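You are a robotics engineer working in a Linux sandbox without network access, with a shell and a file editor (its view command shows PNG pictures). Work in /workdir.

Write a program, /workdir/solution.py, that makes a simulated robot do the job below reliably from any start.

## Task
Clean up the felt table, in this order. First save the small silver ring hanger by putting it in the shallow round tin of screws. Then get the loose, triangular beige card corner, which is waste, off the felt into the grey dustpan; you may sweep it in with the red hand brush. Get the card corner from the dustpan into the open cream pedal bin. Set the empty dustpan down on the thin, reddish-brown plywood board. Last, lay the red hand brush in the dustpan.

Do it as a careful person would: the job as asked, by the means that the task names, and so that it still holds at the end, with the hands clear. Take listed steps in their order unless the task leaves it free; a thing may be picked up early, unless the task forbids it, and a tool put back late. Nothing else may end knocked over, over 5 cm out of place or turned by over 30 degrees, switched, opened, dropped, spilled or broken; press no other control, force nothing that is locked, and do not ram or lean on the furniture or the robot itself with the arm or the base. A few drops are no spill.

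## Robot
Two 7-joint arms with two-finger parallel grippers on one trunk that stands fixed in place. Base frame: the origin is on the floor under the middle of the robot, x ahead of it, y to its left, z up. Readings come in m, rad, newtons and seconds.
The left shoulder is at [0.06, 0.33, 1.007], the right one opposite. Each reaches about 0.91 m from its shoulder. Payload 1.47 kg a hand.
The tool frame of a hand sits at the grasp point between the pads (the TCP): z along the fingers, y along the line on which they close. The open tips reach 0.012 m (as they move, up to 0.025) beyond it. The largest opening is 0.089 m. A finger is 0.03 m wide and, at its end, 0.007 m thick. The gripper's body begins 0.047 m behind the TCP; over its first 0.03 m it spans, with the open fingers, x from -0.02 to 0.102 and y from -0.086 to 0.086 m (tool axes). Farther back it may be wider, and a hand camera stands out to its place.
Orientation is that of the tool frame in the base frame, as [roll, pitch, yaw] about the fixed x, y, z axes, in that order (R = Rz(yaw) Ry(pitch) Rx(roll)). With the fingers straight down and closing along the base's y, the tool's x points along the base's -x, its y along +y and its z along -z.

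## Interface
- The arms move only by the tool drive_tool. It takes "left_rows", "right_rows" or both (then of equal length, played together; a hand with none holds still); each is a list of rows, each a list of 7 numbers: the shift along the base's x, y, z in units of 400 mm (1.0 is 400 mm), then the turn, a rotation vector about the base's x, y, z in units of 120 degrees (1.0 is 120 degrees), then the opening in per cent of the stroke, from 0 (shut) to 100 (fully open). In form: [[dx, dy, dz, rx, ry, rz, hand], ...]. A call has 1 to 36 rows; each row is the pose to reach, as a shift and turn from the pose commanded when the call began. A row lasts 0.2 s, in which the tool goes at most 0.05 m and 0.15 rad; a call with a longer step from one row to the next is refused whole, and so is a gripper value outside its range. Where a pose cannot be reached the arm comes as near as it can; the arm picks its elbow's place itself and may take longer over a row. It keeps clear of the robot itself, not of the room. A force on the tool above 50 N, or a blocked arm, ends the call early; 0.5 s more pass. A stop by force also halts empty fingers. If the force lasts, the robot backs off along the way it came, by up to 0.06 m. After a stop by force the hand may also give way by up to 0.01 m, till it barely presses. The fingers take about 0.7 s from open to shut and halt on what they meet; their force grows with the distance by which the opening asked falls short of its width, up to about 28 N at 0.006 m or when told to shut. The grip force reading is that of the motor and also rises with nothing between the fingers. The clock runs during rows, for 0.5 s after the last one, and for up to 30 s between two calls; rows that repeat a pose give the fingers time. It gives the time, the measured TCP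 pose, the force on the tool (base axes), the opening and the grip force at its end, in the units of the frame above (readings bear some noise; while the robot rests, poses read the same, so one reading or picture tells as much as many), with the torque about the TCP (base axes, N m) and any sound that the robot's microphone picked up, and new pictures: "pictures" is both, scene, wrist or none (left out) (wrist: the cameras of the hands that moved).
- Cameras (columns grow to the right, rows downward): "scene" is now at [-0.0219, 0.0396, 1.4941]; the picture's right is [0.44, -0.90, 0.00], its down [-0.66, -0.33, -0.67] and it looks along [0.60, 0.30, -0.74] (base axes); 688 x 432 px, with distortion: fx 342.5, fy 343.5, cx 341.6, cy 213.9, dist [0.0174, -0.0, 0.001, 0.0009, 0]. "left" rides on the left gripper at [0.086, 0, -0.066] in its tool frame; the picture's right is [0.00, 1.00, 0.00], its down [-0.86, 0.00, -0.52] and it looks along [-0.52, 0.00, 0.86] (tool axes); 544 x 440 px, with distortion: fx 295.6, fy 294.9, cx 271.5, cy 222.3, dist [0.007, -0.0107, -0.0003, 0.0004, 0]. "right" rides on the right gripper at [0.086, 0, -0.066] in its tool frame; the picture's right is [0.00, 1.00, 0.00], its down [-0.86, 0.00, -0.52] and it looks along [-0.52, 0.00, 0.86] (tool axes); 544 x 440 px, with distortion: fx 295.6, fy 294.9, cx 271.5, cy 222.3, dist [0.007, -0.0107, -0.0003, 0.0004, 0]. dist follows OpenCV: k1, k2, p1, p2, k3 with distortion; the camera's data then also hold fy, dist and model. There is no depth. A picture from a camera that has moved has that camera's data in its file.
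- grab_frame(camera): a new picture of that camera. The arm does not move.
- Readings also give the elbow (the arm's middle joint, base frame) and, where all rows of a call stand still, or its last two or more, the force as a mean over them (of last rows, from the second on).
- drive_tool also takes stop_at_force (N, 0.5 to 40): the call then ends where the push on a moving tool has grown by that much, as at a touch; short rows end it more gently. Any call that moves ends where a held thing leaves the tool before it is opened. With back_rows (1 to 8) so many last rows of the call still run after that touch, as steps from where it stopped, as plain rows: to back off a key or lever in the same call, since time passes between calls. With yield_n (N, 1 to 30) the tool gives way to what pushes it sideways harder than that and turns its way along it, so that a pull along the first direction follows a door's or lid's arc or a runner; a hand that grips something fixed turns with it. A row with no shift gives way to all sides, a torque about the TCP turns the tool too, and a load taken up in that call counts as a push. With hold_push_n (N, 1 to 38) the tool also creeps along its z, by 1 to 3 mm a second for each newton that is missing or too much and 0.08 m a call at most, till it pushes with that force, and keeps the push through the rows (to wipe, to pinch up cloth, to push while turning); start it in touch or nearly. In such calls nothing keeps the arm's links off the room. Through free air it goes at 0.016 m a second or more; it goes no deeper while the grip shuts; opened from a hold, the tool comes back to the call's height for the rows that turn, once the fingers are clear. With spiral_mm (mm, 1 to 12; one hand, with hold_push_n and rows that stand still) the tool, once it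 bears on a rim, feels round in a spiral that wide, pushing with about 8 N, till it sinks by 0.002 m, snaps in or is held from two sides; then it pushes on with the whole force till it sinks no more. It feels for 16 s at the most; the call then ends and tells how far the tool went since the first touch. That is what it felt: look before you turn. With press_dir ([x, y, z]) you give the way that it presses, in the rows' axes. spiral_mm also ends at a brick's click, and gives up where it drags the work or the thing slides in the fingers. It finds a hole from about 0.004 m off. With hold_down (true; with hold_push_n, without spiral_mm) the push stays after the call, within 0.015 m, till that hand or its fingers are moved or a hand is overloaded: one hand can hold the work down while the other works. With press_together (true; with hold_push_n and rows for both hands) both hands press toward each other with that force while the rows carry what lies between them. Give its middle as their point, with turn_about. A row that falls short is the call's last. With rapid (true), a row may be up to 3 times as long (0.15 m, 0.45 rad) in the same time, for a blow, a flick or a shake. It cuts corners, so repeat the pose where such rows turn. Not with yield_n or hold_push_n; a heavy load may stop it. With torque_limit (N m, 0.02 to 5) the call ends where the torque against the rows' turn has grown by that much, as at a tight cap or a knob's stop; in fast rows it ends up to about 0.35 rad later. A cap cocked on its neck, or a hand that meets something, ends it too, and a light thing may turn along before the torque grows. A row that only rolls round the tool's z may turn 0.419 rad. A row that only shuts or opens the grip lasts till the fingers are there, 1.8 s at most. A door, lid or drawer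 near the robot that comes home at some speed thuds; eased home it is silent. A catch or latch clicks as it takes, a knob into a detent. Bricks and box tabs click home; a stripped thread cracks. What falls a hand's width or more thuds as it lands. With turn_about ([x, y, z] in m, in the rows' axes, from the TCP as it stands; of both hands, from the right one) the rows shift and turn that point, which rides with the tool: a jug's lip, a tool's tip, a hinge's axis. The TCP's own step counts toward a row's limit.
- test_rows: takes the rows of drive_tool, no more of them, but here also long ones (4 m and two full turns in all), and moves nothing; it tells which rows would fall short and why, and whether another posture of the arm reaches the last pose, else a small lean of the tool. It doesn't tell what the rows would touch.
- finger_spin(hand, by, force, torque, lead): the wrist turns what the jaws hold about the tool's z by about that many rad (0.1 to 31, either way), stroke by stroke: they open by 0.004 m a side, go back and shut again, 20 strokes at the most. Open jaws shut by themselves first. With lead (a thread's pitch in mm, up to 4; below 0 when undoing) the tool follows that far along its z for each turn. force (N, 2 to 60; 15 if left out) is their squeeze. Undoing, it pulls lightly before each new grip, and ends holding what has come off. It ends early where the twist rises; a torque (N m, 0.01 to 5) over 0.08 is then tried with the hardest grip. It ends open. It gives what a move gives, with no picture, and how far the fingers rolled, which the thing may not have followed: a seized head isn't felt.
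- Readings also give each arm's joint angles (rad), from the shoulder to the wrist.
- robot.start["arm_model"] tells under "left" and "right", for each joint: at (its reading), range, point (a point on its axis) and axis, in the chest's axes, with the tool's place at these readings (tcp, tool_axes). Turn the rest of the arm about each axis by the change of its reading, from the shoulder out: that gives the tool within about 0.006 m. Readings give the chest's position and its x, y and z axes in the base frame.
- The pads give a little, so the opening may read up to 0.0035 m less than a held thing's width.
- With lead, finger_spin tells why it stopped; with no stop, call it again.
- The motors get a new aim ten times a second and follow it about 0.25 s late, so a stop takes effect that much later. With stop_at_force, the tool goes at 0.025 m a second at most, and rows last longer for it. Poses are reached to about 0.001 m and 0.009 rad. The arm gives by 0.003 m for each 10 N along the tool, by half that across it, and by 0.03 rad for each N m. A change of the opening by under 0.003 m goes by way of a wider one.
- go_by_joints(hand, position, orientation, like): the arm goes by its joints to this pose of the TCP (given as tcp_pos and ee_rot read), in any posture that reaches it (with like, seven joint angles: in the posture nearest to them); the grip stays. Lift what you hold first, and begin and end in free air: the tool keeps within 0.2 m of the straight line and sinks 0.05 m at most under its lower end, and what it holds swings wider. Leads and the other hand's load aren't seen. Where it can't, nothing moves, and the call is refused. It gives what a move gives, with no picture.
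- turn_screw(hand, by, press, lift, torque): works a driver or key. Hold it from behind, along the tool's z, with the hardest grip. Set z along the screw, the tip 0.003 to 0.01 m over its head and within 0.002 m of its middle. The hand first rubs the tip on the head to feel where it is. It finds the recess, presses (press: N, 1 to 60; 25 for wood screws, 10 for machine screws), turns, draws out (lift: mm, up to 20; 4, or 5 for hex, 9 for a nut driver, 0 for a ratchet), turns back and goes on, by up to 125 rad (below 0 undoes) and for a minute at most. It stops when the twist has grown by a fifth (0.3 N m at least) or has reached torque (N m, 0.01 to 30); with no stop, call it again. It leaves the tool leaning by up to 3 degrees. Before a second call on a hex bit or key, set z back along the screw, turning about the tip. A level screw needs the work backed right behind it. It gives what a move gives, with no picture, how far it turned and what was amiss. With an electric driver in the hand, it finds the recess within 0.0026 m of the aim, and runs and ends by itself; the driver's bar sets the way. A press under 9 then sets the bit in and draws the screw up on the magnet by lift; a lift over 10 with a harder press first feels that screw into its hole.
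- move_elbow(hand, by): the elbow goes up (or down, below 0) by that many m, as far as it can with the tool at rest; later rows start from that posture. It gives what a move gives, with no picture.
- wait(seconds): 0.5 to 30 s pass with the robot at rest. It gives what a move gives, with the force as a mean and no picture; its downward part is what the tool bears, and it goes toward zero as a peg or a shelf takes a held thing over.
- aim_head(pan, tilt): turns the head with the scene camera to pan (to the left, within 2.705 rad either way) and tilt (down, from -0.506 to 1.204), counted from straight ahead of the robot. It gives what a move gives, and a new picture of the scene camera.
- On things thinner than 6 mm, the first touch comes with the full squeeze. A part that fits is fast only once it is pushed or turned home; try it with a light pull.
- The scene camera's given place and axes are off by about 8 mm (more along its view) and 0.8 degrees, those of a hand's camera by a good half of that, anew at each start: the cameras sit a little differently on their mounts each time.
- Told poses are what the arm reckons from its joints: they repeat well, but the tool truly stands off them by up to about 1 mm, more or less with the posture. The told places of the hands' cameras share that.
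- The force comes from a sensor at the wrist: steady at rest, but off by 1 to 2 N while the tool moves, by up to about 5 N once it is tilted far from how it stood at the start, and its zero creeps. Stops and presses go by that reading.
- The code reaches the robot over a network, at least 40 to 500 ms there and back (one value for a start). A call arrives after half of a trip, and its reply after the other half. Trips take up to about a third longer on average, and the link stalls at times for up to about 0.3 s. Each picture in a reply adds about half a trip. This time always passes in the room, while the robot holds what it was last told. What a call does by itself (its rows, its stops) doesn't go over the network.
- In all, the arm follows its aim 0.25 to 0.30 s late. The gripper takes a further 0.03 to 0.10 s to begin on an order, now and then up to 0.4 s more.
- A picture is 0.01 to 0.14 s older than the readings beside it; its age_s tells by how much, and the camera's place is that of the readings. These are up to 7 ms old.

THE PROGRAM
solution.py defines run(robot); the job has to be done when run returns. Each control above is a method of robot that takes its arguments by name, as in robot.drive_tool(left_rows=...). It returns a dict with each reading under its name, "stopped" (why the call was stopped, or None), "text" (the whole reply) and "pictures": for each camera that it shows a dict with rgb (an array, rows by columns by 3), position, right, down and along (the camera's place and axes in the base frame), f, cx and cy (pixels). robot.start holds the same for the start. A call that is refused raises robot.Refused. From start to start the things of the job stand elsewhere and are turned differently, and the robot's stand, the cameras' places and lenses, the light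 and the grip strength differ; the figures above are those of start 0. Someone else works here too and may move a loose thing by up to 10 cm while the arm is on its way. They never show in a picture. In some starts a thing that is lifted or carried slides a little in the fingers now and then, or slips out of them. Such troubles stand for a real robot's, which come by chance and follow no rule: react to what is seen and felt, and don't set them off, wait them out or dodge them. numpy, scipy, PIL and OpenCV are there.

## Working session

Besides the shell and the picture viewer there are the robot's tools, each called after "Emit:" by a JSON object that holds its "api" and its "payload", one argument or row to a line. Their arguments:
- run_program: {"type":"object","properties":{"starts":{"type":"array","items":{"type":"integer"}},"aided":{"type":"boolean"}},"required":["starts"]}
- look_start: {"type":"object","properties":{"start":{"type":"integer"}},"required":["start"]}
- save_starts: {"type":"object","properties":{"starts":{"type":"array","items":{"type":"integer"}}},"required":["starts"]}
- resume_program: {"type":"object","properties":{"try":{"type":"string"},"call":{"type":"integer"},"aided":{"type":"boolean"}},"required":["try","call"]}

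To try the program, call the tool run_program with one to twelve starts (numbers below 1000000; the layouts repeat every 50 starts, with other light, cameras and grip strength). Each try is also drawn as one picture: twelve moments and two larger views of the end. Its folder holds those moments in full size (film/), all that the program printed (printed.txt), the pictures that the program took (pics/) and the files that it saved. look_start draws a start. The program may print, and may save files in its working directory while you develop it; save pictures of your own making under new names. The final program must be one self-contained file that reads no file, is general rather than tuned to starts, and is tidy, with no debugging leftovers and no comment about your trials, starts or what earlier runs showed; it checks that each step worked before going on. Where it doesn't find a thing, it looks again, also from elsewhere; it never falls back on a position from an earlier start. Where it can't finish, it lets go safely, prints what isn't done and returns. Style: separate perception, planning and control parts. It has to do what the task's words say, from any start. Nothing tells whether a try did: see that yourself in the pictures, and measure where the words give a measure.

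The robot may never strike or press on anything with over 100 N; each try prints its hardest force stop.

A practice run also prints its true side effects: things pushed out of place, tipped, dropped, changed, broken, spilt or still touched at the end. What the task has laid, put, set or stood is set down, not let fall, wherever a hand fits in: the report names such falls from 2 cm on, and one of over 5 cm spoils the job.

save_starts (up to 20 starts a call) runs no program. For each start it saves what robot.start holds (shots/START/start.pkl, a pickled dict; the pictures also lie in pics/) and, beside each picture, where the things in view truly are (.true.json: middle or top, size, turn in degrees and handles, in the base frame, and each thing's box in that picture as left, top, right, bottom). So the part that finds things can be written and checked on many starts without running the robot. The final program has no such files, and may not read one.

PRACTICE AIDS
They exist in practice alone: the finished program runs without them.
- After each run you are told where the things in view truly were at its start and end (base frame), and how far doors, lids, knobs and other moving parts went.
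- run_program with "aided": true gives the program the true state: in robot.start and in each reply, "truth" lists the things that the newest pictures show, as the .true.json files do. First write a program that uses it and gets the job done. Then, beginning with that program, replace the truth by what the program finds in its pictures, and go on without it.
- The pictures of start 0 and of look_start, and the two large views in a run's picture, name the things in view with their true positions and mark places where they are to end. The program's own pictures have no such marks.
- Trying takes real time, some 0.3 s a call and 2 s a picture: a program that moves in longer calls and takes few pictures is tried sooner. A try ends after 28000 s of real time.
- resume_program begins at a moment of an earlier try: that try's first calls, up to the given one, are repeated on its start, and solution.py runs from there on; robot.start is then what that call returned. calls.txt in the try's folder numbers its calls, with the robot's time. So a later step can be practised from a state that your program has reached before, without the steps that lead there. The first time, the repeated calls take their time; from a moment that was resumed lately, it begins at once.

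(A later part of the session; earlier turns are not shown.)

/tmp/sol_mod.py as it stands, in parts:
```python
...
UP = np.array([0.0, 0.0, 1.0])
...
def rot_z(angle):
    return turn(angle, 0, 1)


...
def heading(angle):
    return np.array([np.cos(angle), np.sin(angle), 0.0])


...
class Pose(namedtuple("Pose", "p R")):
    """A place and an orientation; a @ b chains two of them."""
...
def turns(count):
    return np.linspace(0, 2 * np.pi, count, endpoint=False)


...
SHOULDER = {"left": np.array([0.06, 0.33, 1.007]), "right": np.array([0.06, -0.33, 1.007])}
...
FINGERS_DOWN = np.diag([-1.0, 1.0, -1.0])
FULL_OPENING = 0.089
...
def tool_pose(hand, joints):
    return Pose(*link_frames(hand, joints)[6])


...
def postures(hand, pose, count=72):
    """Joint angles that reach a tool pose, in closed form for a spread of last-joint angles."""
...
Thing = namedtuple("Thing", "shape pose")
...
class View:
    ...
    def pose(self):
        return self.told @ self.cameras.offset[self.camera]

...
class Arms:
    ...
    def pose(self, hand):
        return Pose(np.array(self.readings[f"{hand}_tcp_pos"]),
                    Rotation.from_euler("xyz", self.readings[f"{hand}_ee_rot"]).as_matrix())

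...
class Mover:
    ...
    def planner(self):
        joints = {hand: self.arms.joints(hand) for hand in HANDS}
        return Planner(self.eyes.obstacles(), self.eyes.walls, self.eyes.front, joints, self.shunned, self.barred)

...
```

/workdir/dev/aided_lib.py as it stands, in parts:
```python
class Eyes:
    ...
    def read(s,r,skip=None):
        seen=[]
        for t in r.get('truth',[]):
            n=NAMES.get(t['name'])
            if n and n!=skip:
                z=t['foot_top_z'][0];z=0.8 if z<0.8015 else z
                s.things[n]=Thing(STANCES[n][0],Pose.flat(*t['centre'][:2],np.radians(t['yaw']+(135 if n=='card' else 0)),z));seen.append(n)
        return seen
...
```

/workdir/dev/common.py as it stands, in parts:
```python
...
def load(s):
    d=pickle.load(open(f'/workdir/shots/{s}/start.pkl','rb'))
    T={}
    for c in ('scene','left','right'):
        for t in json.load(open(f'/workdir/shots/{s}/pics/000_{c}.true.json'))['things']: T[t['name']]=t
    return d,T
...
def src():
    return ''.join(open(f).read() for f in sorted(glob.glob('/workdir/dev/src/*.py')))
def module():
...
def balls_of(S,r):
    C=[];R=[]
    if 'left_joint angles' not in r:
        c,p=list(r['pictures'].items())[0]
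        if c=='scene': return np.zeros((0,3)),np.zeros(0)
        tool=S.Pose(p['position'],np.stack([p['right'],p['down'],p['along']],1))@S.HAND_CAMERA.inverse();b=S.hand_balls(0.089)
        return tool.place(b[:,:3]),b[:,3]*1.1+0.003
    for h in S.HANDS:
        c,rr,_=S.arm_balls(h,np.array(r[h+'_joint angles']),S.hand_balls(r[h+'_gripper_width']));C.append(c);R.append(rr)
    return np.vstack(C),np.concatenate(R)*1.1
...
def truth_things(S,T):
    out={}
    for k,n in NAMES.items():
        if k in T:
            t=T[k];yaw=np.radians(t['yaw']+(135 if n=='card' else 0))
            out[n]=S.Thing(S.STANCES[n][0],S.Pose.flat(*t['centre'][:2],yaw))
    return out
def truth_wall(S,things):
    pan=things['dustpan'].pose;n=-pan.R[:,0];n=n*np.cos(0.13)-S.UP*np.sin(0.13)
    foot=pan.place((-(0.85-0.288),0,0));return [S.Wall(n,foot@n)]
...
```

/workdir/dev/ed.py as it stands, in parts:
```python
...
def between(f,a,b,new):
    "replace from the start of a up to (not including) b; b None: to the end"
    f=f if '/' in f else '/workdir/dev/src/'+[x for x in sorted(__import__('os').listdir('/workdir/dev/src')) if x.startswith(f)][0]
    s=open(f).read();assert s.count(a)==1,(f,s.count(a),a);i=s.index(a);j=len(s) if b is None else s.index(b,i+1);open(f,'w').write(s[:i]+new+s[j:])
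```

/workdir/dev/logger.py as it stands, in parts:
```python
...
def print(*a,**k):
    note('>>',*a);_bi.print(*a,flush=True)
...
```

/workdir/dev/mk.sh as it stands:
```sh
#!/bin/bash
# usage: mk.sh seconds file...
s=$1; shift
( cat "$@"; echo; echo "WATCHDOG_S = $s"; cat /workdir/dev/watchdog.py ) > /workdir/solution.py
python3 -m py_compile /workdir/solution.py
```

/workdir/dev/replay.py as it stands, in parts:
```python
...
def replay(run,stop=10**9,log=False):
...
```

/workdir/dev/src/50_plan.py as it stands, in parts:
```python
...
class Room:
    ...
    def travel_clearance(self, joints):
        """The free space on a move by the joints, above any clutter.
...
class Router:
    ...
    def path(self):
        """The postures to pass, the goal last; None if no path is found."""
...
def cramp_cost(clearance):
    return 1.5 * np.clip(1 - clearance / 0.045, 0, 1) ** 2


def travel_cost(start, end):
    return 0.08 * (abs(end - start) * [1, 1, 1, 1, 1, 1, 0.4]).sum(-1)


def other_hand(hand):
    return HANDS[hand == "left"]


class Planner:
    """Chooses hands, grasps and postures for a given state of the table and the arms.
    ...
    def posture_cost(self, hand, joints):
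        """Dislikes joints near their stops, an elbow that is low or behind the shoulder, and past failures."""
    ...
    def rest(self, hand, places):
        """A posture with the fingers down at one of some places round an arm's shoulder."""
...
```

```bash
cd /workdir/dev; cat > /tmp/e1.py <<'E'
import sys;sys.path.insert(0,'/workdir/dev')
from ed import *
between('50','''    def rest(self, hand, places):''',None,'''    def rest(self, hand, places):
        """A posture with the fingers down at one of some places round an arm's shoulder.

        Where all of these are more cramped than the arm is now, it stays as it is.
        """
        room, side = self.room(hand, FULL_OPENING), 1 if hand == "left" else -1
        best, least = (np.inf, self.joints[hand]), min(0.005, room.travel_clearance(self.joints[hand]))
        for angle, radius, height in places:
            place = SHOULDER[hand] * [1, 1, 0] + radius * heading(side * angle) + height * UP
            for yaw in side * angle + turns(4):
                joints = postures(hand, Pose(place, rot_z(yaw) @ FINGERS_DOWN), 16)
                if len(joints):
                    clear = room.travel_clearance(joints)
                    costs = (self.posture_cost(hand, joints) + travel_cost(self.joints[hand], joints) - 0.6 * angle
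                             + 3 * cramp_cost(clear - 0.02) + 60 * np.maximum(0.02 - clear, 0))
                    costs[clear < least] = np.inf
                    best = min(best, (costs.min(), joints[costs.argmin()]), key=lambda entry: entry[0])
        return best[1]
''')
E
cp src/50_plan.py /tmp/50_old.py; python /tmp/e1.py; cat > trest.py <<'E'
import sys,time; sys.path.insert(0,'/workdir/dev')
from common import *
import replay as R
np.set_printoptions(precision=2,suppress=True,linewidth=200)
S,job=R.replay('044_start259',stop=4);P=job.handler.planner();q=P.rest('left',S.DRAWN_IN);room=P.room('left',.089)
print(S.tool_pose('left',P.joints['left']).p,room.travel_clearance(P.joints['left']),'->',S.tool_pose('left',q).p,room.travel_clearance(q))
for s in range(40):
    d,T=load(s);th=truth_things(S,T);W=truth_wall(S,th);J={h:np.array(d[h+'_joint angles']) for h in S.HANDS}
    pan=th["dustpan"].pose;front=(pan.R[:,1],pan.p@pan.R[:,1]-.205);b=th['bin'].pose.p
    ob={**th,**{y:S.Thing(S.BIN,S.Pose(b,S.rot_z(y))) for y in S.turns(8)}};h='left' if b[1]>0 else 'right';o=S.other_hand(h);out='%2d'%s
    for hand,places,things in ((o,S.DRAWN_IN,ob),(h,S.SWUNG_ACROSS,ob),(h,S.DRAWN_IN,th)):
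        P=S.Planner(things,W,front,J);q=P.rest(hand,places);room=P.room(hand,.089)
        out+=' | %s %.3f -> %.3f %s'%(hand[0],room.travel_clearance(J[hand]),room.travel_clearance(q),'STAY' if q is J[hand] else S.tool_pose(hand,q).p);J={**J,hand:q}
    print(out)
E
OMP_NUM_THREADS=1 timeout 400 python trest.py
```

```text
stopped at (4, 'go_by_joints')
[0.33 0.33 1.23] -0.06257962789227355 -> [0.26 0.33 1.38] 0.004922709037590858
 0 | r 0.018 -> 0.080 [ 0.21 -0.57  1.25] | l 0.080 -> 0.080 [ 0.41 -0.03  1.1 ] | l 0.080 -> 0.074 [0.21 0.57 1.25]
 1 | r 0.080 -> 0.080 [ 0.21 -0.57  1.25] | l 0.063 -> 0.080 [ 0.41 -0.03  1.1 ] | l 0.080 -> 0.079 [0.21 0.57 1.25]
 2 | r 0.080 -> 0.080 [ 0.21 -0.57  1.25] | l 0.025 -> 0.067 [ 0.41 -0.03  1.1 ] | l 0.080 -> 0.079 [0.31 0.46 1.25]
 3 | r 0.080 -> 0.080 [ 0.21 -0.57  1.25] | l 0.053 -> 0.080 [ 0.41 -0.03  1.1 ] | l 0.080 -> 0.079 [0.21 0.57 1.25]
 4 | r 0.080 -> 0.080 [ 0.21 -0.57  1.25] | l 0.047 -> 0.080 [ 0.41 -0.03  1.1 ] | l 0.080 -> 0.079 [0.21 0.57 1.25]
 5 | r 0.080 -> 0.080 [ 0.21 -0.57  1.25] | l 0.007 -> 0.072 [ 0.41 -0.03  1.1 ] | l 0.072 -> 0.060 [0.21 0.57 1.25]
 6 | r 0.080 -> 0.080 [ 0.21 -0.57  1.25] | l 0.006 -> 0.070 [ 0.41 -0.03  1.1 ] | l 0.080 -> 0.065 [0.21 0.57 1.25]
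 7 | r 0.080 -> 0.080 [ 0.21 -0.57  1.25] | l 0.057 -> 0.080 [ 0.41 -0.03  1.1 ] | l 0.080 -> 0.065 [0.26 0.33 1.25]
 8 | r 0.080 -> 0.080 [ 0.21 -0.57  1.25] | l 0.027 -> 0.068 [ 0.41 -0.03  1.1 ] | l 0.080 -> 0.065 [0.21 0.57 1.25]
 9 | l -0.017 -> 0.050 [0.26 0.33 1.38] | r 0.080 -> 0.049 [0.41 0.03 1.1 ] | r 0.049 -> 0.079 [ 0.21 -0.57  1.25]
10 | r 0.080 -> 0.080 [ 0.21 -0.57  1.25] | l 0.026 -> 0.070 [ 0.41 -0.03  1.1 ] | l 0.080 -> 0.036 [0.26 0.33 1.38]
11 | r 0.080 -> 0.080 [ 0.21 -0.57  1.25] | l 0.075 -> 0.080 [ 0.41 -0.03  1.1 ] | l 0.080 -> 0.079 [0.21 0.57 1.25]
12 | r 0.080 -> 0.080 [ 0.21 -0.57  1.25] | l 0.033 -> 0.078 [ 0.41 -0.03  1.1 ] | l 0.080 -> 0.079 [0.21 0.57 1.25]
13 | r 0.080 -> 0.080 [ 0.21 -0.57  1.25] | l 0.011 -> 0.067 [ 0.41 -0.03  1.1 ] | l 0.080 -> 0.079 [0.31 0.46 1.25]
14 | r 0.080 -> 0.080 [ 0.21 -0.57  1.25] | l 0.080 -> 0.080 [ 0.41 -0.03  1.1 ] | l 0.080 -> 0.065 [0.24 0.43 1.25]
15 | r 0.005 -> 0.080 [ 0.21 -0.57  1.25] | l 0.080 -> 0.080 [ 0.41 -0.03  1.1 ] | l 0.080 -> 0.074 [0.21 0.57 1.25]
16 | r 0.080 -> 0.080 [ 0.21 -0.57  1.25] | l 0.078 -> 0.080 [ 0.41 -0.03  1.1 ] | l 0.080 -> 0.079 [0.34 0.33 1.25]
17 | r 0.080 -> 0.080 [ 0.21 -0.57  1.25] | l 0.050 -> 0.080 [ 0.41 -0.03  1.1 ] | l 0.080 -> 0.060 [0.26 0.33 1.25]
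18 | r 0.080 -> 0.080 [ 0.21 -0.57  1.25] | l 0.080 -> 0.080 [ 0.41 -0.03  1.1 ] | l 0.080 -> 0.079 [0.31 0.46 1.25]
19 | r 0.080 -> 0.080 [ 0.21 -0.57  1.25] | l 0.048 -> 0.080 [ 0.41 -0.03  1.1 ] | l 0.080 -> 0.069 [0.31 0.46 1.25]
20 | r 0.080 -> 0.080 [ 0.21 -0.57  1.25] | l 0.010 -> 0.064 [ 0.41 -0.03  1.1 ] | l 0.080 -> 0.079 [0.31 0.46 1.25]
21 | r 0.080 -> 0.080 [ 0.21 -0.57  1.25] | l 0.052 -> 0.073 [ 0.41 -0.03  1.1 ] | l 0.080 -> 0.079 [0.31 0.46 1.25]
22 | r 0.080 -> 0.080 [ 0.21 -0.57  1.25] | l 0.057 -> 0.080 [ 0.41 -0.03  1.1 ] | l 0.080 -> 0.079 [0.34 0.33 1.25]
23 | r 0.080 -> 0.080 [ 0.21 -0.57  1.25] | l 0.025 -> 0.080 [ 0.41 -0.03  1.1 ] | l 0.080 -> 0.079 [0.34 0.33 1.25]
24 | r 0.080 -> 0.080 [ 0.21 -0.57  1.25] | l 0.019 -> 0.080 [ 0.41 -0.03  1.1 ] | l 0.080 -> 0.053 [0.31 0.46 1.25]
25 | r 0.080 -> 0.080 [ 0.21 -0.57  1.25] | l -0.005 -> 0.061 [ 0.41 -0.03  1.1 ] | l 0.061 -> 0.080 [0.34 0.33 1.25]
26 | r 0.080 -> 0.080 [ 0.21 -0.57  1.25] | l 0.078 -> 0.080 [ 0.41 -0.03  1.1 ] | l 0.080 -> 0.079 [0.21 0.57 1.25]
27 | r 0.080 -> 0.080 [ 0.21 -0.57  1.25] | l 0.080 -> 0.080 [ 0.41 -0.03  1.1 ] | l 0.080 -> 0.075 [0.31 0.46 1.25]
28 | r 0.080 -> 0.080 [ 0.21 -0.57  1.25] | l 0.030 -> 0.080 [ 0.41 -0.03  1.1 ] | l 0.080 -> 0.065 [0.31 0.46 1.25]
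29 | r 0.080 -> 0.080 [ 0.21 -0.57  1.25] | l 0.075 -> 0.080 [ 0.41 -0.03  1.1 ] | l 0.080 -> 0.079 [0.21 0.57 1.25]
30 | r 0.080 -> 0.080 [ 0.21 -0.57  1.25] | l -0.004 -> 0.080 [ 0.41 -0.03  1.1 ] | l 0.080 -> 0.079 [0.21 0.57 1.25]
31 | r 0.080 -> 0.080 [ 0.21 -0.57  1.25] | l 0.057 -> 0.080 [ 0.41 -0.03  1.1 ] | l 0.080 -> 0.080 [0.21 0.57 1.25]
32 | r 0.080 -> 0.080 [ 0.21 -0.57  1.25] | l -0.026 -> 0.061 [ 0.41 -0.03  1.1 ] | l 0.061 -> 0.080 [0.31 0.46 1.25]
33 | r 0.080 -> 0.080 [ 0.21 -0.57  1.25] | l 0.053 -> 0.080 [ 0.41 -0.03  1.1 ] | l 0.080 -> 0.079 [0.21 0.57 1.25]
34 | r 0.080 -> 0.080 [ 0.21 -0.57  1.25] | l 0.015 -> 0.061 [ 0.41 -0.03  1.1 ] | l 0.080 -> 0.079 [0.21 0.57 1.25]
35 | r 0.080 -> 0.080 [ 0.21 -0.57  1.25] | l 0.080 -> 0.080 [ 0.41 -0.03  1.1 ] | l 0.080 -> 0.061 [0.21 0.57 1.25]
36 | r 0.080 -> 0.080 [ 0.21 -0.57  1.25] | l 0.030 -> 0.080 [ 0.41 -0.03  1.1 ] | l 0.080 -> 0.057 [0.21 0.57 1.25]
37 | r 0.080 -> 0.080 [ 0.21 -0.57  1.25] | l 0.080 -> 0.080 [ 0.41 -0.03  1.1 ] | l 0.080 -> 0.070 [0.31 0.46 1.25]
38 | r 0.080 -> 0.080 [ 0.21 -0.57  1.25] | l 0.080 -> 0.080 [ 0.41 -0.03  1.1 ] | l 0.080 -> 0.079 [0.34 0.33 1.25]
39 | r 0.080 -> 0.080 [ 0.21 -0.57  1.25] | l -0.008 -> 0.062 [ 0.41 -0.03  1.1 ] | l 0.080 -> 0.065 [0.21 0.57 1.25]
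```

```bash
cd /workdir; cat dev/build.sh; wc -l dev/src/*; ls runs | tail -5
```

```text
#!/bin/bash
cd /workdir/dev; ./mk.sh ${1:-900} src/*.py logger.py
   136 dev/src/00_head.py
   150 dev/src/10_arm.py
   160 dev/src/20_things.py
   278 dev/src/30_view.py
   358 dev/src/35_fit.py
   209 dev/src/40_eyes.py
   454 dev/src/50_plan.py
   114 dev/src/55_goals.py
   312 dev/src/60_control.py
   279 dev/src/70_job.py
  2450 total
044_start259
044_start265
044_start267
044_start268
044_start288
```

```bash
cd /workdir; dev/build.sh 1200; wc -l solution.py; python3 -c "import ast;ast.parse(open('solution.py').read())"
```

```text
2539 solution.py
```

Emit:
{"api": "run_program", "payload": {
  "starts": [309,359,315,325,276,251,252,253,255,256,257,260],
  "aided": true
}}

```text
start 309: the program ran to its end; ended at 281 s after 160 calls; force stops 0; side effects: none; picture: runs/045_start309/film.png
truly, at the start (base frame, m): picture hanger middle [0.545, -0.572, 0.807], turned -45.0 degrees; screw tin middle [0.308, -0.901, 0.807], turned 70.0 degrees; card corner middle [0.221, -0.779, 0.813], turned 97.0 degrees; dustpan middle [0.395, -0.553, 0.832], turned -135.0 degrees; pedal bin middle [0.569, -0.251, 0.972], turned 144.0 degrees; plywood backing board middle [0.728, -0.799, 0.802], turned 130.0 degrees; pedal bin lid middle [0.482, -0.37, 1.274], turned to 94.0 degrees (shut 0.0, open 94.0)
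truly, at the end (base frame, m): picture hanger middle [0.311, -0.902, 0.813], turned -85.0 degrees; screw tin middle [0.308, -0.901, 0.807], turned 70.0 degrees; dustpan middle [0.73, -0.793, 0.836], turned 130.0 degrees; pedal bin middle [0.569, -0.251, 0.972], turned 144.0 degrees; plywood backing board middle [0.728, -0.799, 0.802], turned 130.0 degrees; hand brush middle [0.739, -0.733, 0.847], turned -127.0 degrees; pedal bin lid middle [0.482, -0.37, 1.274], turned to 94.0 degrees (shut 0.0, open 94.0)
truly, parts that move: pedal bin lid turns from 0 (shut) to 94 (open) degrees: 94 at the start, 94 to 94 on the way, 94 at the end; pedal turns from 0 (shut) to 6 (open) degrees: -0 at the start, -0 to -0 on the way, -0 at the end; stapler handle turns from 0 (shut) to 8 (open) degrees: -0 at the start, -0 to -0 on the way, -0 at the end; stapler base turns from 170 (shut) to 0 (open) degrees: 0.2 at the start, 0.2 to 0.2 on the way, 0.2 at the end
Trying again: something has moved.
The table is cleaned up.

start 359: the program ran to its end; ended at 310 s after 174 calls; force stops 0; side effects: none; picture: runs/045_start359/film.png
truly, at the start (base frame, m): picture hanger middle [0.545, -0.572, 0.807], turned -45.0 degrees; screw tin middle [0.308, -0.901, 0.807], turned 70.0 degrees; card corner middle [0.221, -0.779, 0.813], turned 97.0 degrees; dustpan middle [0.395, -0.553, 0.832], turned -135.0 degrees; pedal bin middle [0.569, -0.251, 0.972], turned 144.0 degrees; plywood backing board middle [0.728, -0.799, 0.802], turned 130.0 degrees; hand brush middle [0.883, -0.388, 0.839], turned -17.0 degrees; pedal bin lid middle [0.482, -0.37, 1.274], turned to 94.0 degrees (shut 0.0, open 94.0)
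truly, at the end (base frame, m): picture hanger middle [0.31, -0.901, 0.811], turned -85.0 degrees; screw tin middle [0.308, -0.901, 0.807], turned 70.0 degrees; dustpan middle [0.725, -0.799, 0.836], turned 129.0 degrees; pedal bin middle [0.569, -0.251, 0.972], turned 144.0 degrees; plywood backing board middle [0.728, -0.799, 0.802], turned 130.0 degrees; hand brush middle [0.737, -0.74, 0.847], turned -128.0 degrees; pedal bin lid middle [0.482, -0.37, 1.274], turned to 94.0 degrees (shut 0.0, open 94.0)
truly, parts that move: pedal bin lid turns from 0 (shut) to 94 (open) degrees: 94 at the start, 94 to 94 on the way, 94 at the end; pedal turns from 0 (shut) to 6 (open) degrees: -0 at the start, -0 to -0 on the way, -0 at the end; stapler base turns from 170 (shut) to 0 (open) degrees: 0.2 at the start, 0.2 to 0.2 on the way, 0.2 at the end; stapler handle turns from 0 (shut) to 8 (open) degrees: -0 at the start, -0 to -0 on the way, -0 at the end
The table is cleaned up.

start 315: the program ran to its end; ended at 392 s after 202 calls; force stops 0; side effects: none; picture: runs/045_start315/film.png
truly, at the start (base frame, m): picture hanger middle [0.69, 0.18, 0.807], turned 0.0 degrees; screw tin middle [0.713, -0.233, 0.807], turned -109.0 degrees; card corner middle [0.591, -0.409, 0.813], turned -73.0 degrees; dustpan middle [0.57, 0.088, 0.832], turned -90.0 degrees; pedal bin middle [0.513, 0.468, 0.972], turned 167.0 degrees; plywood backing board middle [0.9, 0.15, 0.802], turned -90.0 degrees; hand brush middle [0.809, 0.483, 0.839], turned -139.0 degrees; pedal bin lid middle [0.481, 0.323, 1.274], turned to 94.0 degrees (shut 0.0, open 94.0)
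truly, at the end (base frame, m): screw tin middle [0.713, -0.233, 0.807], turned -109.0 degrees; dustpan middle [0.885, 0.135, 0.836], turned 90.0 degrees; pedal bin middle [0.513, 0.468, 0.972], turned 167.0 degrees; plywood backing board middle [0.9, 0.15, 0.802], turned -90.0 degrees; hand brush middle [0.905, 0.157, 0.846], turned 134.0 degrees; pedal bin lid middle [0.481, 0.323, 1.274], turned to 94.0 degrees (shut 0.0, open 94.0)
truly, parts that move: pedal bin lid turns from 0 (shut) to 94 (open) degrees: 94 at the start, 94 to 94 on the way, 94 at the end; stapler base turns from 170 (shut) to 0 (open) degrees: 0.2 at the start, 0.2 to 0.2 on the way, 0.2 at the end; pedal turns from 0 (shut) to 6 (open) degrees: -0 at the start, -0 to -0 on the way, -0 at the end; stapler handle turns from 0 (shut) to 8 (open) degrees: -0 at the start, -0 to -0 on the way, -0 at the end
relay hanger direct 4.7 left c1.7 g0.7 x0.01 lean 0 roll 0 10s
The table is cleaned up.

start 325: the program ran to its end; ended at 293 s after 155 calls; force stops 0; side effects: none; picture: runs/045_start325/film.png
truly, at the start (base frame, m): picture hanger middle [0.489, 0.28, 0.807], turned 0.0 degrees; screw tin middle [0.546, -0.163, 0.807], turned 5.0 degrees; card corner middle [0.278, -0.228, 0.813], turned 7.0 degrees; dustpan middle [0.37, 0.188, 0.832], turned -90.0 degrees; pedal bin middle [0.283, 0.531, 0.972], turned 91.0 degrees; plywood backing board middle [0.7, 0.25, 0.802], turned -90.0 degrees; hand brush middle [0.682, 0.583, 0.839], turned 137.0 degrees; pedal bin lid middle [0.135, 0.529, 1.274], turned to 94.0 degrees (shut 0.0, open 94.0)
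truly, at the end (base frame, m): screw tin middle [0.546, -0.163, 0.807], turned 5.0 degrees; dustpan middle [0.7, 0.247, 0.836], turned 89.0 degrees; pedal bin middle [0.283, 0.531, 0.972], turned 91.0 degrees; plywood backing board middle [0.7, 0.25, 0.802], turned -90.0 degrees; hand brush middle [0.718, 0.266, 0.846], turned 134.0 degrees; pedal bin lid middle [0.135, 0.529, 1.274], turned to 94.0 degrees (shut 0.0, open 94.0); pedal middle [0.433, 0.533, 0.839], turned to -0.0 degrees (shut 0.0, open 6.0)
truly, parts that move: pedal bin lid turns from 0 (shut) to 94 (open) degrees: 94 at the start, 94 to 94 on the way, 94 at the end; pedal turns from 0 (shut) to 6 (open) degrees: -0 at the start, -0 to -0 on the way, -0 at the end; stapler base turns from 170 (shut) to 0 (open) degrees: 0.2 at the start, 0.2 to 0.2 on the way, 0.2 at the end; stapler handle turns from 0 (shut) to 8 (open) degrees: -0 at the start, -0 to -0 on the way, -0 at the end
The table is cleaned up.

start 276: the program ran to its end; ended at 280 s after 138 calls; force stops 0; side effects: none; picture: runs/045_start276/film.png
truly, at the start (base frame, m): picture hanger middle [0.489, 0.38, 0.807], turned 0.0 degrees; screw tin middle [0.482, -0.033, 0.807], turned -19.0 degrees; card corner middle [0.382, -0.156, 0.813], turned -48.0 degrees; dustpan middle [0.37, 0.288, 0.832], turned -90.0 degrees; pedal bin middle [0.387, 0.668, 0.972], turned -102.0 degrees; plywood backing board middle [0.788, 0.427, 0.802], turned -12.0 degrees; hand brush middle [0.766, 0.733, 0.839], turned -23.0 degrees
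truly, at the end (base frame, m): picture hanger middle [0.488, -0.037, 0.813], turned -73.0 degrees; screw tin middle [0.482, -0.033, 0.807], turned -19.0 degrees; dustpan middle [0.789, 0.423, 0.836], turned 168.0 degrees; pedal bin middle [0.387, 0.668, 0.972], turned -102.0 degrees; plywood backing board middle [0.788, 0.427, 0.802], turned -12.0 degrees; hand brush middle [0.781, 0.443, 0.846], turned -148.0 degrees; pedal bin lid middle [0.532, 0.637, 1.274], turned to 94.0 degrees (shut 0.0, open 94.0); pedal middle [0.24, 0.699, 0.839], turned to -0.0 degrees (shut 0.0, open 6.0)
truly, parts that move: stapler base turns from 170 (shut) to 0 (open) degrees: 0.2 at the start, 0.2 to 0.2 on the way, 0.2 at the end; stapler handle turns from 0 (shut) to 8 (open) degrees: -0 at the start, -0 to -0 on the way, -0 at the end; pedal bin lid turns from 0 (shut) to 94 (open) degrees: 94 at the start, 94 to 94 on the way, 94 at the end; pedal turns from 0 (shut) to 6 (open) degrees: -0 at the start, -0 to -0 on the way, -0 at the end
The table is cleaned up.

start 251: the program ran to its end; ended at 264 s after 136 calls; force stops 0; side effects: none; picture: runs/045_start251/film.png
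truly, at the start (base frame, m): picture hanger middle [0.489, 0.38, 0.807], turned 0.0 degrees; screw tin middle [0.467, 0.003, 0.807], turned -64.0 degrees; card corner middle [0.43, -0.116, 0.813], turned -42.0 degrees; dustpan middle [0.37, 0.288, 0.832], turned -90.0 degrees; pedal bin middle [0.332, 0.667, 0.972], turned -108.0 degrees; plywood backing board middle [0.7, 0.35, 0.802], turned -90.0 degrees; hand brush middle [0.822, 0.647, 0.839], turned -7.0 degrees
truly, at the end (base frame, m): picture hanger middle [0.471, 0.004, 0.813], turned -35.0 degrees; screw tin middle [0.467, 0.003, 0.807], turned -64.0 degrees; dustpan middle [0.695, 0.348, 0.836], turned 91.0 degrees; pedal bin middle [0.332, 0.667, 0.972], turned -108.0 degrees; plywood backing board middle [0.7, 0.35, 0.802], turned -90.0 degrees; hand brush middle [0.682, 0.366, 0.846], turned 46.0 degrees; pedal bin lid middle [0.472, 0.62, 1.274], turned to 94.0 degrees (shut 0.0, open 94.0); pedal middle [0.19, 0.714, 0.839], turned to -0.0 degrees (shut 0.0, open 6.0)
truly, parts that move: stapler base turns from 170 (shut) to 0 (open) degrees: 0.2 at the start, 0.2 to 0.2 on the way, 0.2 at the end; pedal bin lid turns from 0 (shut) to 94 (open) degrees: 94 at the start, 94 to 94 on the way, 94 at the end; pedal turns from 0 (shut) to 6 (open) degrees: -0 at the start, -0 to -0 on the way, -0 at the end; stapler handle turns from 0 (shut) to 8 (open) degrees: -0 at the start, -0 to -0 on the way, -0 at the end
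The table is cleaned up.

start 252: the program ran to its end; ended at 276 s after 132 calls; force stops 0; side effects: none; picture: runs/045_start252/film.png
truly, at the start (base frame, m): picture hanger middle [0.489, 0.28, 0.807], turned 0.0 degrees; screw tin middle [0.471, -0.146, 0.807], turned 110.0 degrees; card corner middle [0.402, -0.036, 0.813], turned -11.0 degrees; dustpan middle [0.37, 0.187, 0.832], turned -90.0 degrees; pedal bin middle [0.34, 0.51, 0.972], turned 0.0 degrees; plywood backing board middle [0.744, 0.359, 0.802], turned 106.0 degrees; hand brush middle [0.807, 0.664, 0.839], turned -167.0 degrees; pedal bin lid middle [0.34, 0.658, 1.274], turned to 94.0 degrees (shut 0.0, open 94.0)
truly, at the end (base frame, m): picture hanger middle [0.473, -0.143, 0.813], turned -40.0 degrees; screw tin middle [0.471, -0.146, 0.807], turned 110.0 degrees; dustpan middle [0.737, 0.362, 0.836], turned 107.0 degrees; pedal bin middle [0.34, 0.51, 0.972], turned 0.0 degrees; plywood backing board middle [0.744, 0.359, 0.802], turned 106.0 degrees; hand brush middle [0.743, 0.384, 0.847], turned 159.0 degrees; pedal bin lid middle [0.34, 0.658, 1.274], turned to 94.0 degrees (shut 0.0, open 94.0); pedal middle [0.34, 0.36, 0.839], turned to -0.0 degrees (shut 0.0, open 6.0)
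truly, parts that move: pedal bin lid turns from 0 (shut) to 94 (open) degrees: 94 at the start, 94 to 94 on the way, 94 at the end; pedal turns from 0 (shut) to 6 (open) degrees: -0 at the start, -0 to -0 on the way, -0 at the end; stapler base turns from 170 (shut) to 0 (open) degrees: 0.1 at the start, 0.1 to 0.1 on the way, 0.1 at the end; stapler handle turns from 0 (shut) to 8 (open) degrees: -0 at the start, -0 to -0 on the way, -0 at the end
The table is cleaned up.

start 253: the program ran to its end; ended at 268 s after 152 calls; force stops 0; side effects: none; picture: runs/045_start253/film.png
truly, at the start (base frame, m): picture hanger middle [0.489, 0.38, 0.807], turned 0.0 degrees; screw tin middle [0.533, 0.0, 0.807], turned 172.0 degrees; card corner middle [0.412, 0.019, 0.813], turned 85.0 degrees; dustpan middle [0.37, 0.288, 0.832], turned -90.0 degrees; pedal bin middle [0.325, 0.646, 0.972], turned -97.0 degrees; plywood backing board middle [0.857, 0.391, 0.802], turned 0.0 degrees; hand brush middle [0.901, 0.652, 0.839], turned -162.0 degrees
truly, at the end (base frame, m): picture hanger middle [0.536, 0.002, 0.813], turned -32.0 degrees; screw tin middle [0.533, 0.0, 0.807], turned 172.0 degrees; dustpan middle [0.856, 0.391, 0.836], turned -180.0 degrees; pedal bin middle [0.325, 0.646, 0.972], turned -97.0 degrees; plywood backing board middle [0.857, 0.391, 0.802], turned 0.0 degrees; hand brush middle [0.84, 0.372, 0.846], turned 135.0 degrees; pedal bin lid middle [0.472, 0.627, 1.274], turned to 94.0 degrees (shut 0.0, open 94.0); pedal middle [0.176, 0.665, 0.839], turned to -0.0 degrees (shut 0.0, open 6.0)
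truly, parts that move: stapler base turns from 170 (shut) to 0 (open) degrees: 0.2 at the start, 0.2 to 0.2 on the way, 0.2 at the end; stapler handle turns from 0 (shut) to 8 (open) degrees: -0 at the start, -0 to -0 on the way, -0 at the end; pedal bin lid turns from 0 (shut) to 94 (open) degrees: 94 at the start, 94 to 94 on the way, 94 at the end; pedal turns from 0 (shut) to 6 (open) degrees: -0 at the start, -0 to -0 on the way, -0 at the end
The table is cleaned up.

start 255: the program ran to its end; ended at 280 s after 167 calls; force stops 0; side effects: none; picture: runs/045_start255/film.png
truly, at the start (base frame, m): picture hanger middle [0.489, 0.28, 0.807], turned 0.0 degrees; screw tin middle [0.557, -0.078, 0.807], turned -140.0 degrees; card corner middle [0.268, -0.184, 0.813], turned -147.0 degrees; dustpan middle [0.37, 0.188, 0.832], turned -90.0 degrees; pedal bin middle [0.323, 0.579, 0.973], turned -172.0 degrees; plywood backing board middle [0.7, 0.25, 0.802], turned -90.0 degrees; hand brush middle [0.58, 0.583, 0.839], turned 117.0 degrees; pedal bin lid middle [0.343, 0.43, 1.274], turned to 94.0 degrees (shut 0.0, open 94.0)
truly, at the end (base frame, m): picture hanger middle [0.561, -0.08, 0.813], turned -26.0 degrees; screw tin middle [0.557, -0.078, 0.807], turned -140.0 degrees; dustpan middle [0.694, 0.249, 0.836], turned 91.0 degrees; pedal bin middle [0.323, 0.579, 0.973], turned -172.0 degrees; plywood backing board middle [0.7, 0.25, 0.802], turned -90.0 degrees; hand brush middle [0.68, 0.267, 0.846], turned 46.0 degrees; pedal bin lid middle [0.343, 0.43, 1.274], turned to 94.0 degrees (shut 0.0, open 94.0)
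truly, parts that move: pedal bin lid turns from 0 (shut) to 94 (open) degrees: 94 at the start, 94 to 94 on the way, 94 at the end; stapler base turns from 170 (shut) to 0 (open) degrees: 0.2 at the start, 0.2 to 0.2 on the way, 0.2 at the end; stapler handle turns from 0 (shut) to 8 (open) degrees: -0 at the start, -0 to -0 on the way, -0 at the end; pedal turns from 0 (shut) to 6 (open) degrees: -0 at the start, -0 to -0 on the way, -0 at the end
The table is cleaned up.

start 256: the program ran to its end; ended at 315 s after 154 calls; force stops 0; side effects: none; picture: runs/045_start256/film.png
truly, at the start (base frame, m): picture hanger middle [0.489, 0.28, 0.807], turned 0.0 degrees; screw tin middle [0.472, -0.054, 0.807], turned -36.0 degrees; card corner middle [0.351, -0.064, 0.813], turned 1.0 degrees; dustpan middle [0.37, 0.188, 0.832], turned -90.0 degrees; pedal bin middle [0.312, 0.54, 0.972], turned -114.0 degrees; plywood backing board middle [0.7, 0.25, 0.802], turned -90.0 degrees; hand brush middle [0.602, 0.584, 0.839], turned -57.0 degrees; pedal bin lid middle [0.447, 0.48, 1.274], turned to 94.0 degrees (shut 0.0, open 94.0)
truly, at the end (base frame, m): picture hanger middle [0.48, -0.057, 0.813], turned -74.0 degrees; screw tin middle [0.472, -0.054, 0.807], turned -36.0 degrees; dustpan middle [0.697, 0.242, 0.836], turned 90.0 degrees; pedal bin middle [0.312, 0.54, 0.972], turned -114.0 degrees; plywood backing board middle [0.7, 0.25, 0.802], turned -90.0 degrees; hand brush middle [0.717, 0.261, 0.846], turned 135.0 degrees; pedal bin lid middle [0.447, 0.48, 1.274], turned to 94.0 degrees (shut 0.0, open 94.0); pedal middle [0.175, 0.601, 0.839], turned to -0.0 degrees (shut 0.0, open 6.0)
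truly, parts that move: pedal bin lid turns from 0 (shut) to 94 (open) degrees: 94 at the start, 94 to 94 on the way, 94 at the end; stapler base turns from 170 (shut) to 0 (open) degrees: 0.2 at the start, 0.2 to 0.2 on the way, 0.2 at the end; stapler handle turns from 0 (shut) to 8 (open) degrees: -0 at the start, -0 to -0 on the way, -0 at the end; pedal turns from 0 (shut) to 6 (open) degrees: -0 at the start, -0 to -0 on the way, -0 at the end
Trying again: something has moved.
Trying again: the dustpan is not where it was.
The table is cleaned up.

start 257: the program ran to its end; ended at 250 s after 145 calls; force stops 0; side effects: none; picture: runs/045_start257/film.png
truly, at the start (base frame, m): picture hanger middle [0.489, 0.33, 0.807], turned 0.0 degrees; screw tin middle [0.543, -0.078, 0.807], turned -164.0 degrees; card corner middle [0.328, -0.113, 0.813], turned 40.0 degrees; dustpan middle [0.37, 0.238, 0.832], turned -90.0 degrees; pedal bin middle [0.351, 0.614, 0.972], turned 168.0 degrees; plywood backing board middle [0.733, 0.279, 0.802], turned -174.0 degrees; hand brush middle [0.688, 0.638, 0.839], turned -42.0 degrees; pedal bin lid middle [0.32, 0.469, 1.274], turned to 94.0 degrees (shut 0.0, open 94.0)
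truly, at the end (base frame, m): picture hanger middle [0.543, -0.077, 0.813], turned -59.0 degrees; screw tin middle [0.543, -0.078, 0.807], turned -164.0 degrees; dustpan middle [0.732, 0.28, 0.836], turned -173.0 degrees; pedal bin middle [0.351, 0.614, 0.972], turned 168.0 degrees; plywood backing board middle [0.733, 0.279, 0.802], turned -174.0 degrees; hand brush middle [0.708, 0.261, 0.846], turned 142.0 degrees; pedal bin lid middle [0.32, 0.469, 1.274], turned to 94.0 degrees (shut 0.0, open 94.0)
truly, parts that move: pedal bin lid turns from 0 (shut) to 94 (open) degrees: 94 at the start, 94 to 94 on the way, 94 at the end; stapler base turns from 170 (shut) to 0 (open) degrees: 0.2 at the start, 0.2 to 0.2 on the way, 0.2 at the end; stapler handle turns from 0 (shut) to 8 (open) degrees: -0 at the start, -0 to -0 on the way, -0 at the end; pedal turns from 0 (shut) to 6 (open) degrees: -0 at the start, -0 to -0 on the way, -0 at the end
The table is cleaned up.

start 260: the program ran to its end; ended at 241 s after 139 calls; force stops 0; side effects: none; picture: runs/045_start260/film.png
truly, at the start (base frame, m): picture hanger middle [0.489, 0.28, 0.807], turned 0.0 degrees; screw tin middle [0.443, -0.178, 0.807], turned 177.0 degrees; card corner middle [0.229, -0.114, 0.813], turned 127.0 degrees; dustpan middle [0.37, 0.188, 0.832], turned -90.0 degrees; pedal bin middle [0.336, 0.566, 0.972], turned 161.0 degrees; plywood backing board middle [0.7, 0.25, 0.802], turned -90.0 degrees; hand brush middle [0.887, 0.589, 0.839], turned -111.0 degrees; pedal bin lid middle [0.288, 0.426, 1.274], turned to 94.0 degrees (shut 0.0, open 94.0)
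truly, at the end (base frame, m): picture hanger middle [0.446, -0.185, 0.813], turned -113.0 degrees; screw tin middle [0.443, -0.178, 0.807], turned 177.0 degrees; dustpan middle [0.697, 0.248, 0.836], turned 91.0 degrees; pedal bin middle [0.336, 0.566, 0.972], turned 161.0 degrees; plywood backing board middle [0.7, 0.25, 0.802], turned -90.0 degrees; hand brush middle [0.73, 0.328, 0.847], turned -150.0 degrees; pedal bin lid middle [0.288, 0.426, 1.274], turned to 94.0 degrees (shut 0.0, open 94.0)
truly, parts that move: pedal bin lid turns from 0 (shut) to 94 (open) degrees: 94 at the start, 94 to 94 on the way, 94 at the end; stapler base turns from 170 (shut) to 0 (open) degrees: 0.2 at the start, 0.2 to 0.2 on the way, 0.2 at the end; stapler handle turns from 0 (shut) to 8 (open) degrees: -0 at the start, -0 to -0 on the way, -0 at the end; pedal turns from 0 (shut) to 6 (open) degrees: -0 at the start, -0 to -0 on the way, -0 at the end
Trying again: the way down is not free.
The table is cleaned up.
```

```bash
cd /workdir; timeout 120 python3 dev/verdict.py runs/045_* 2>&1 | cut -c1-220 | head -40
```

```text
(no output)
```

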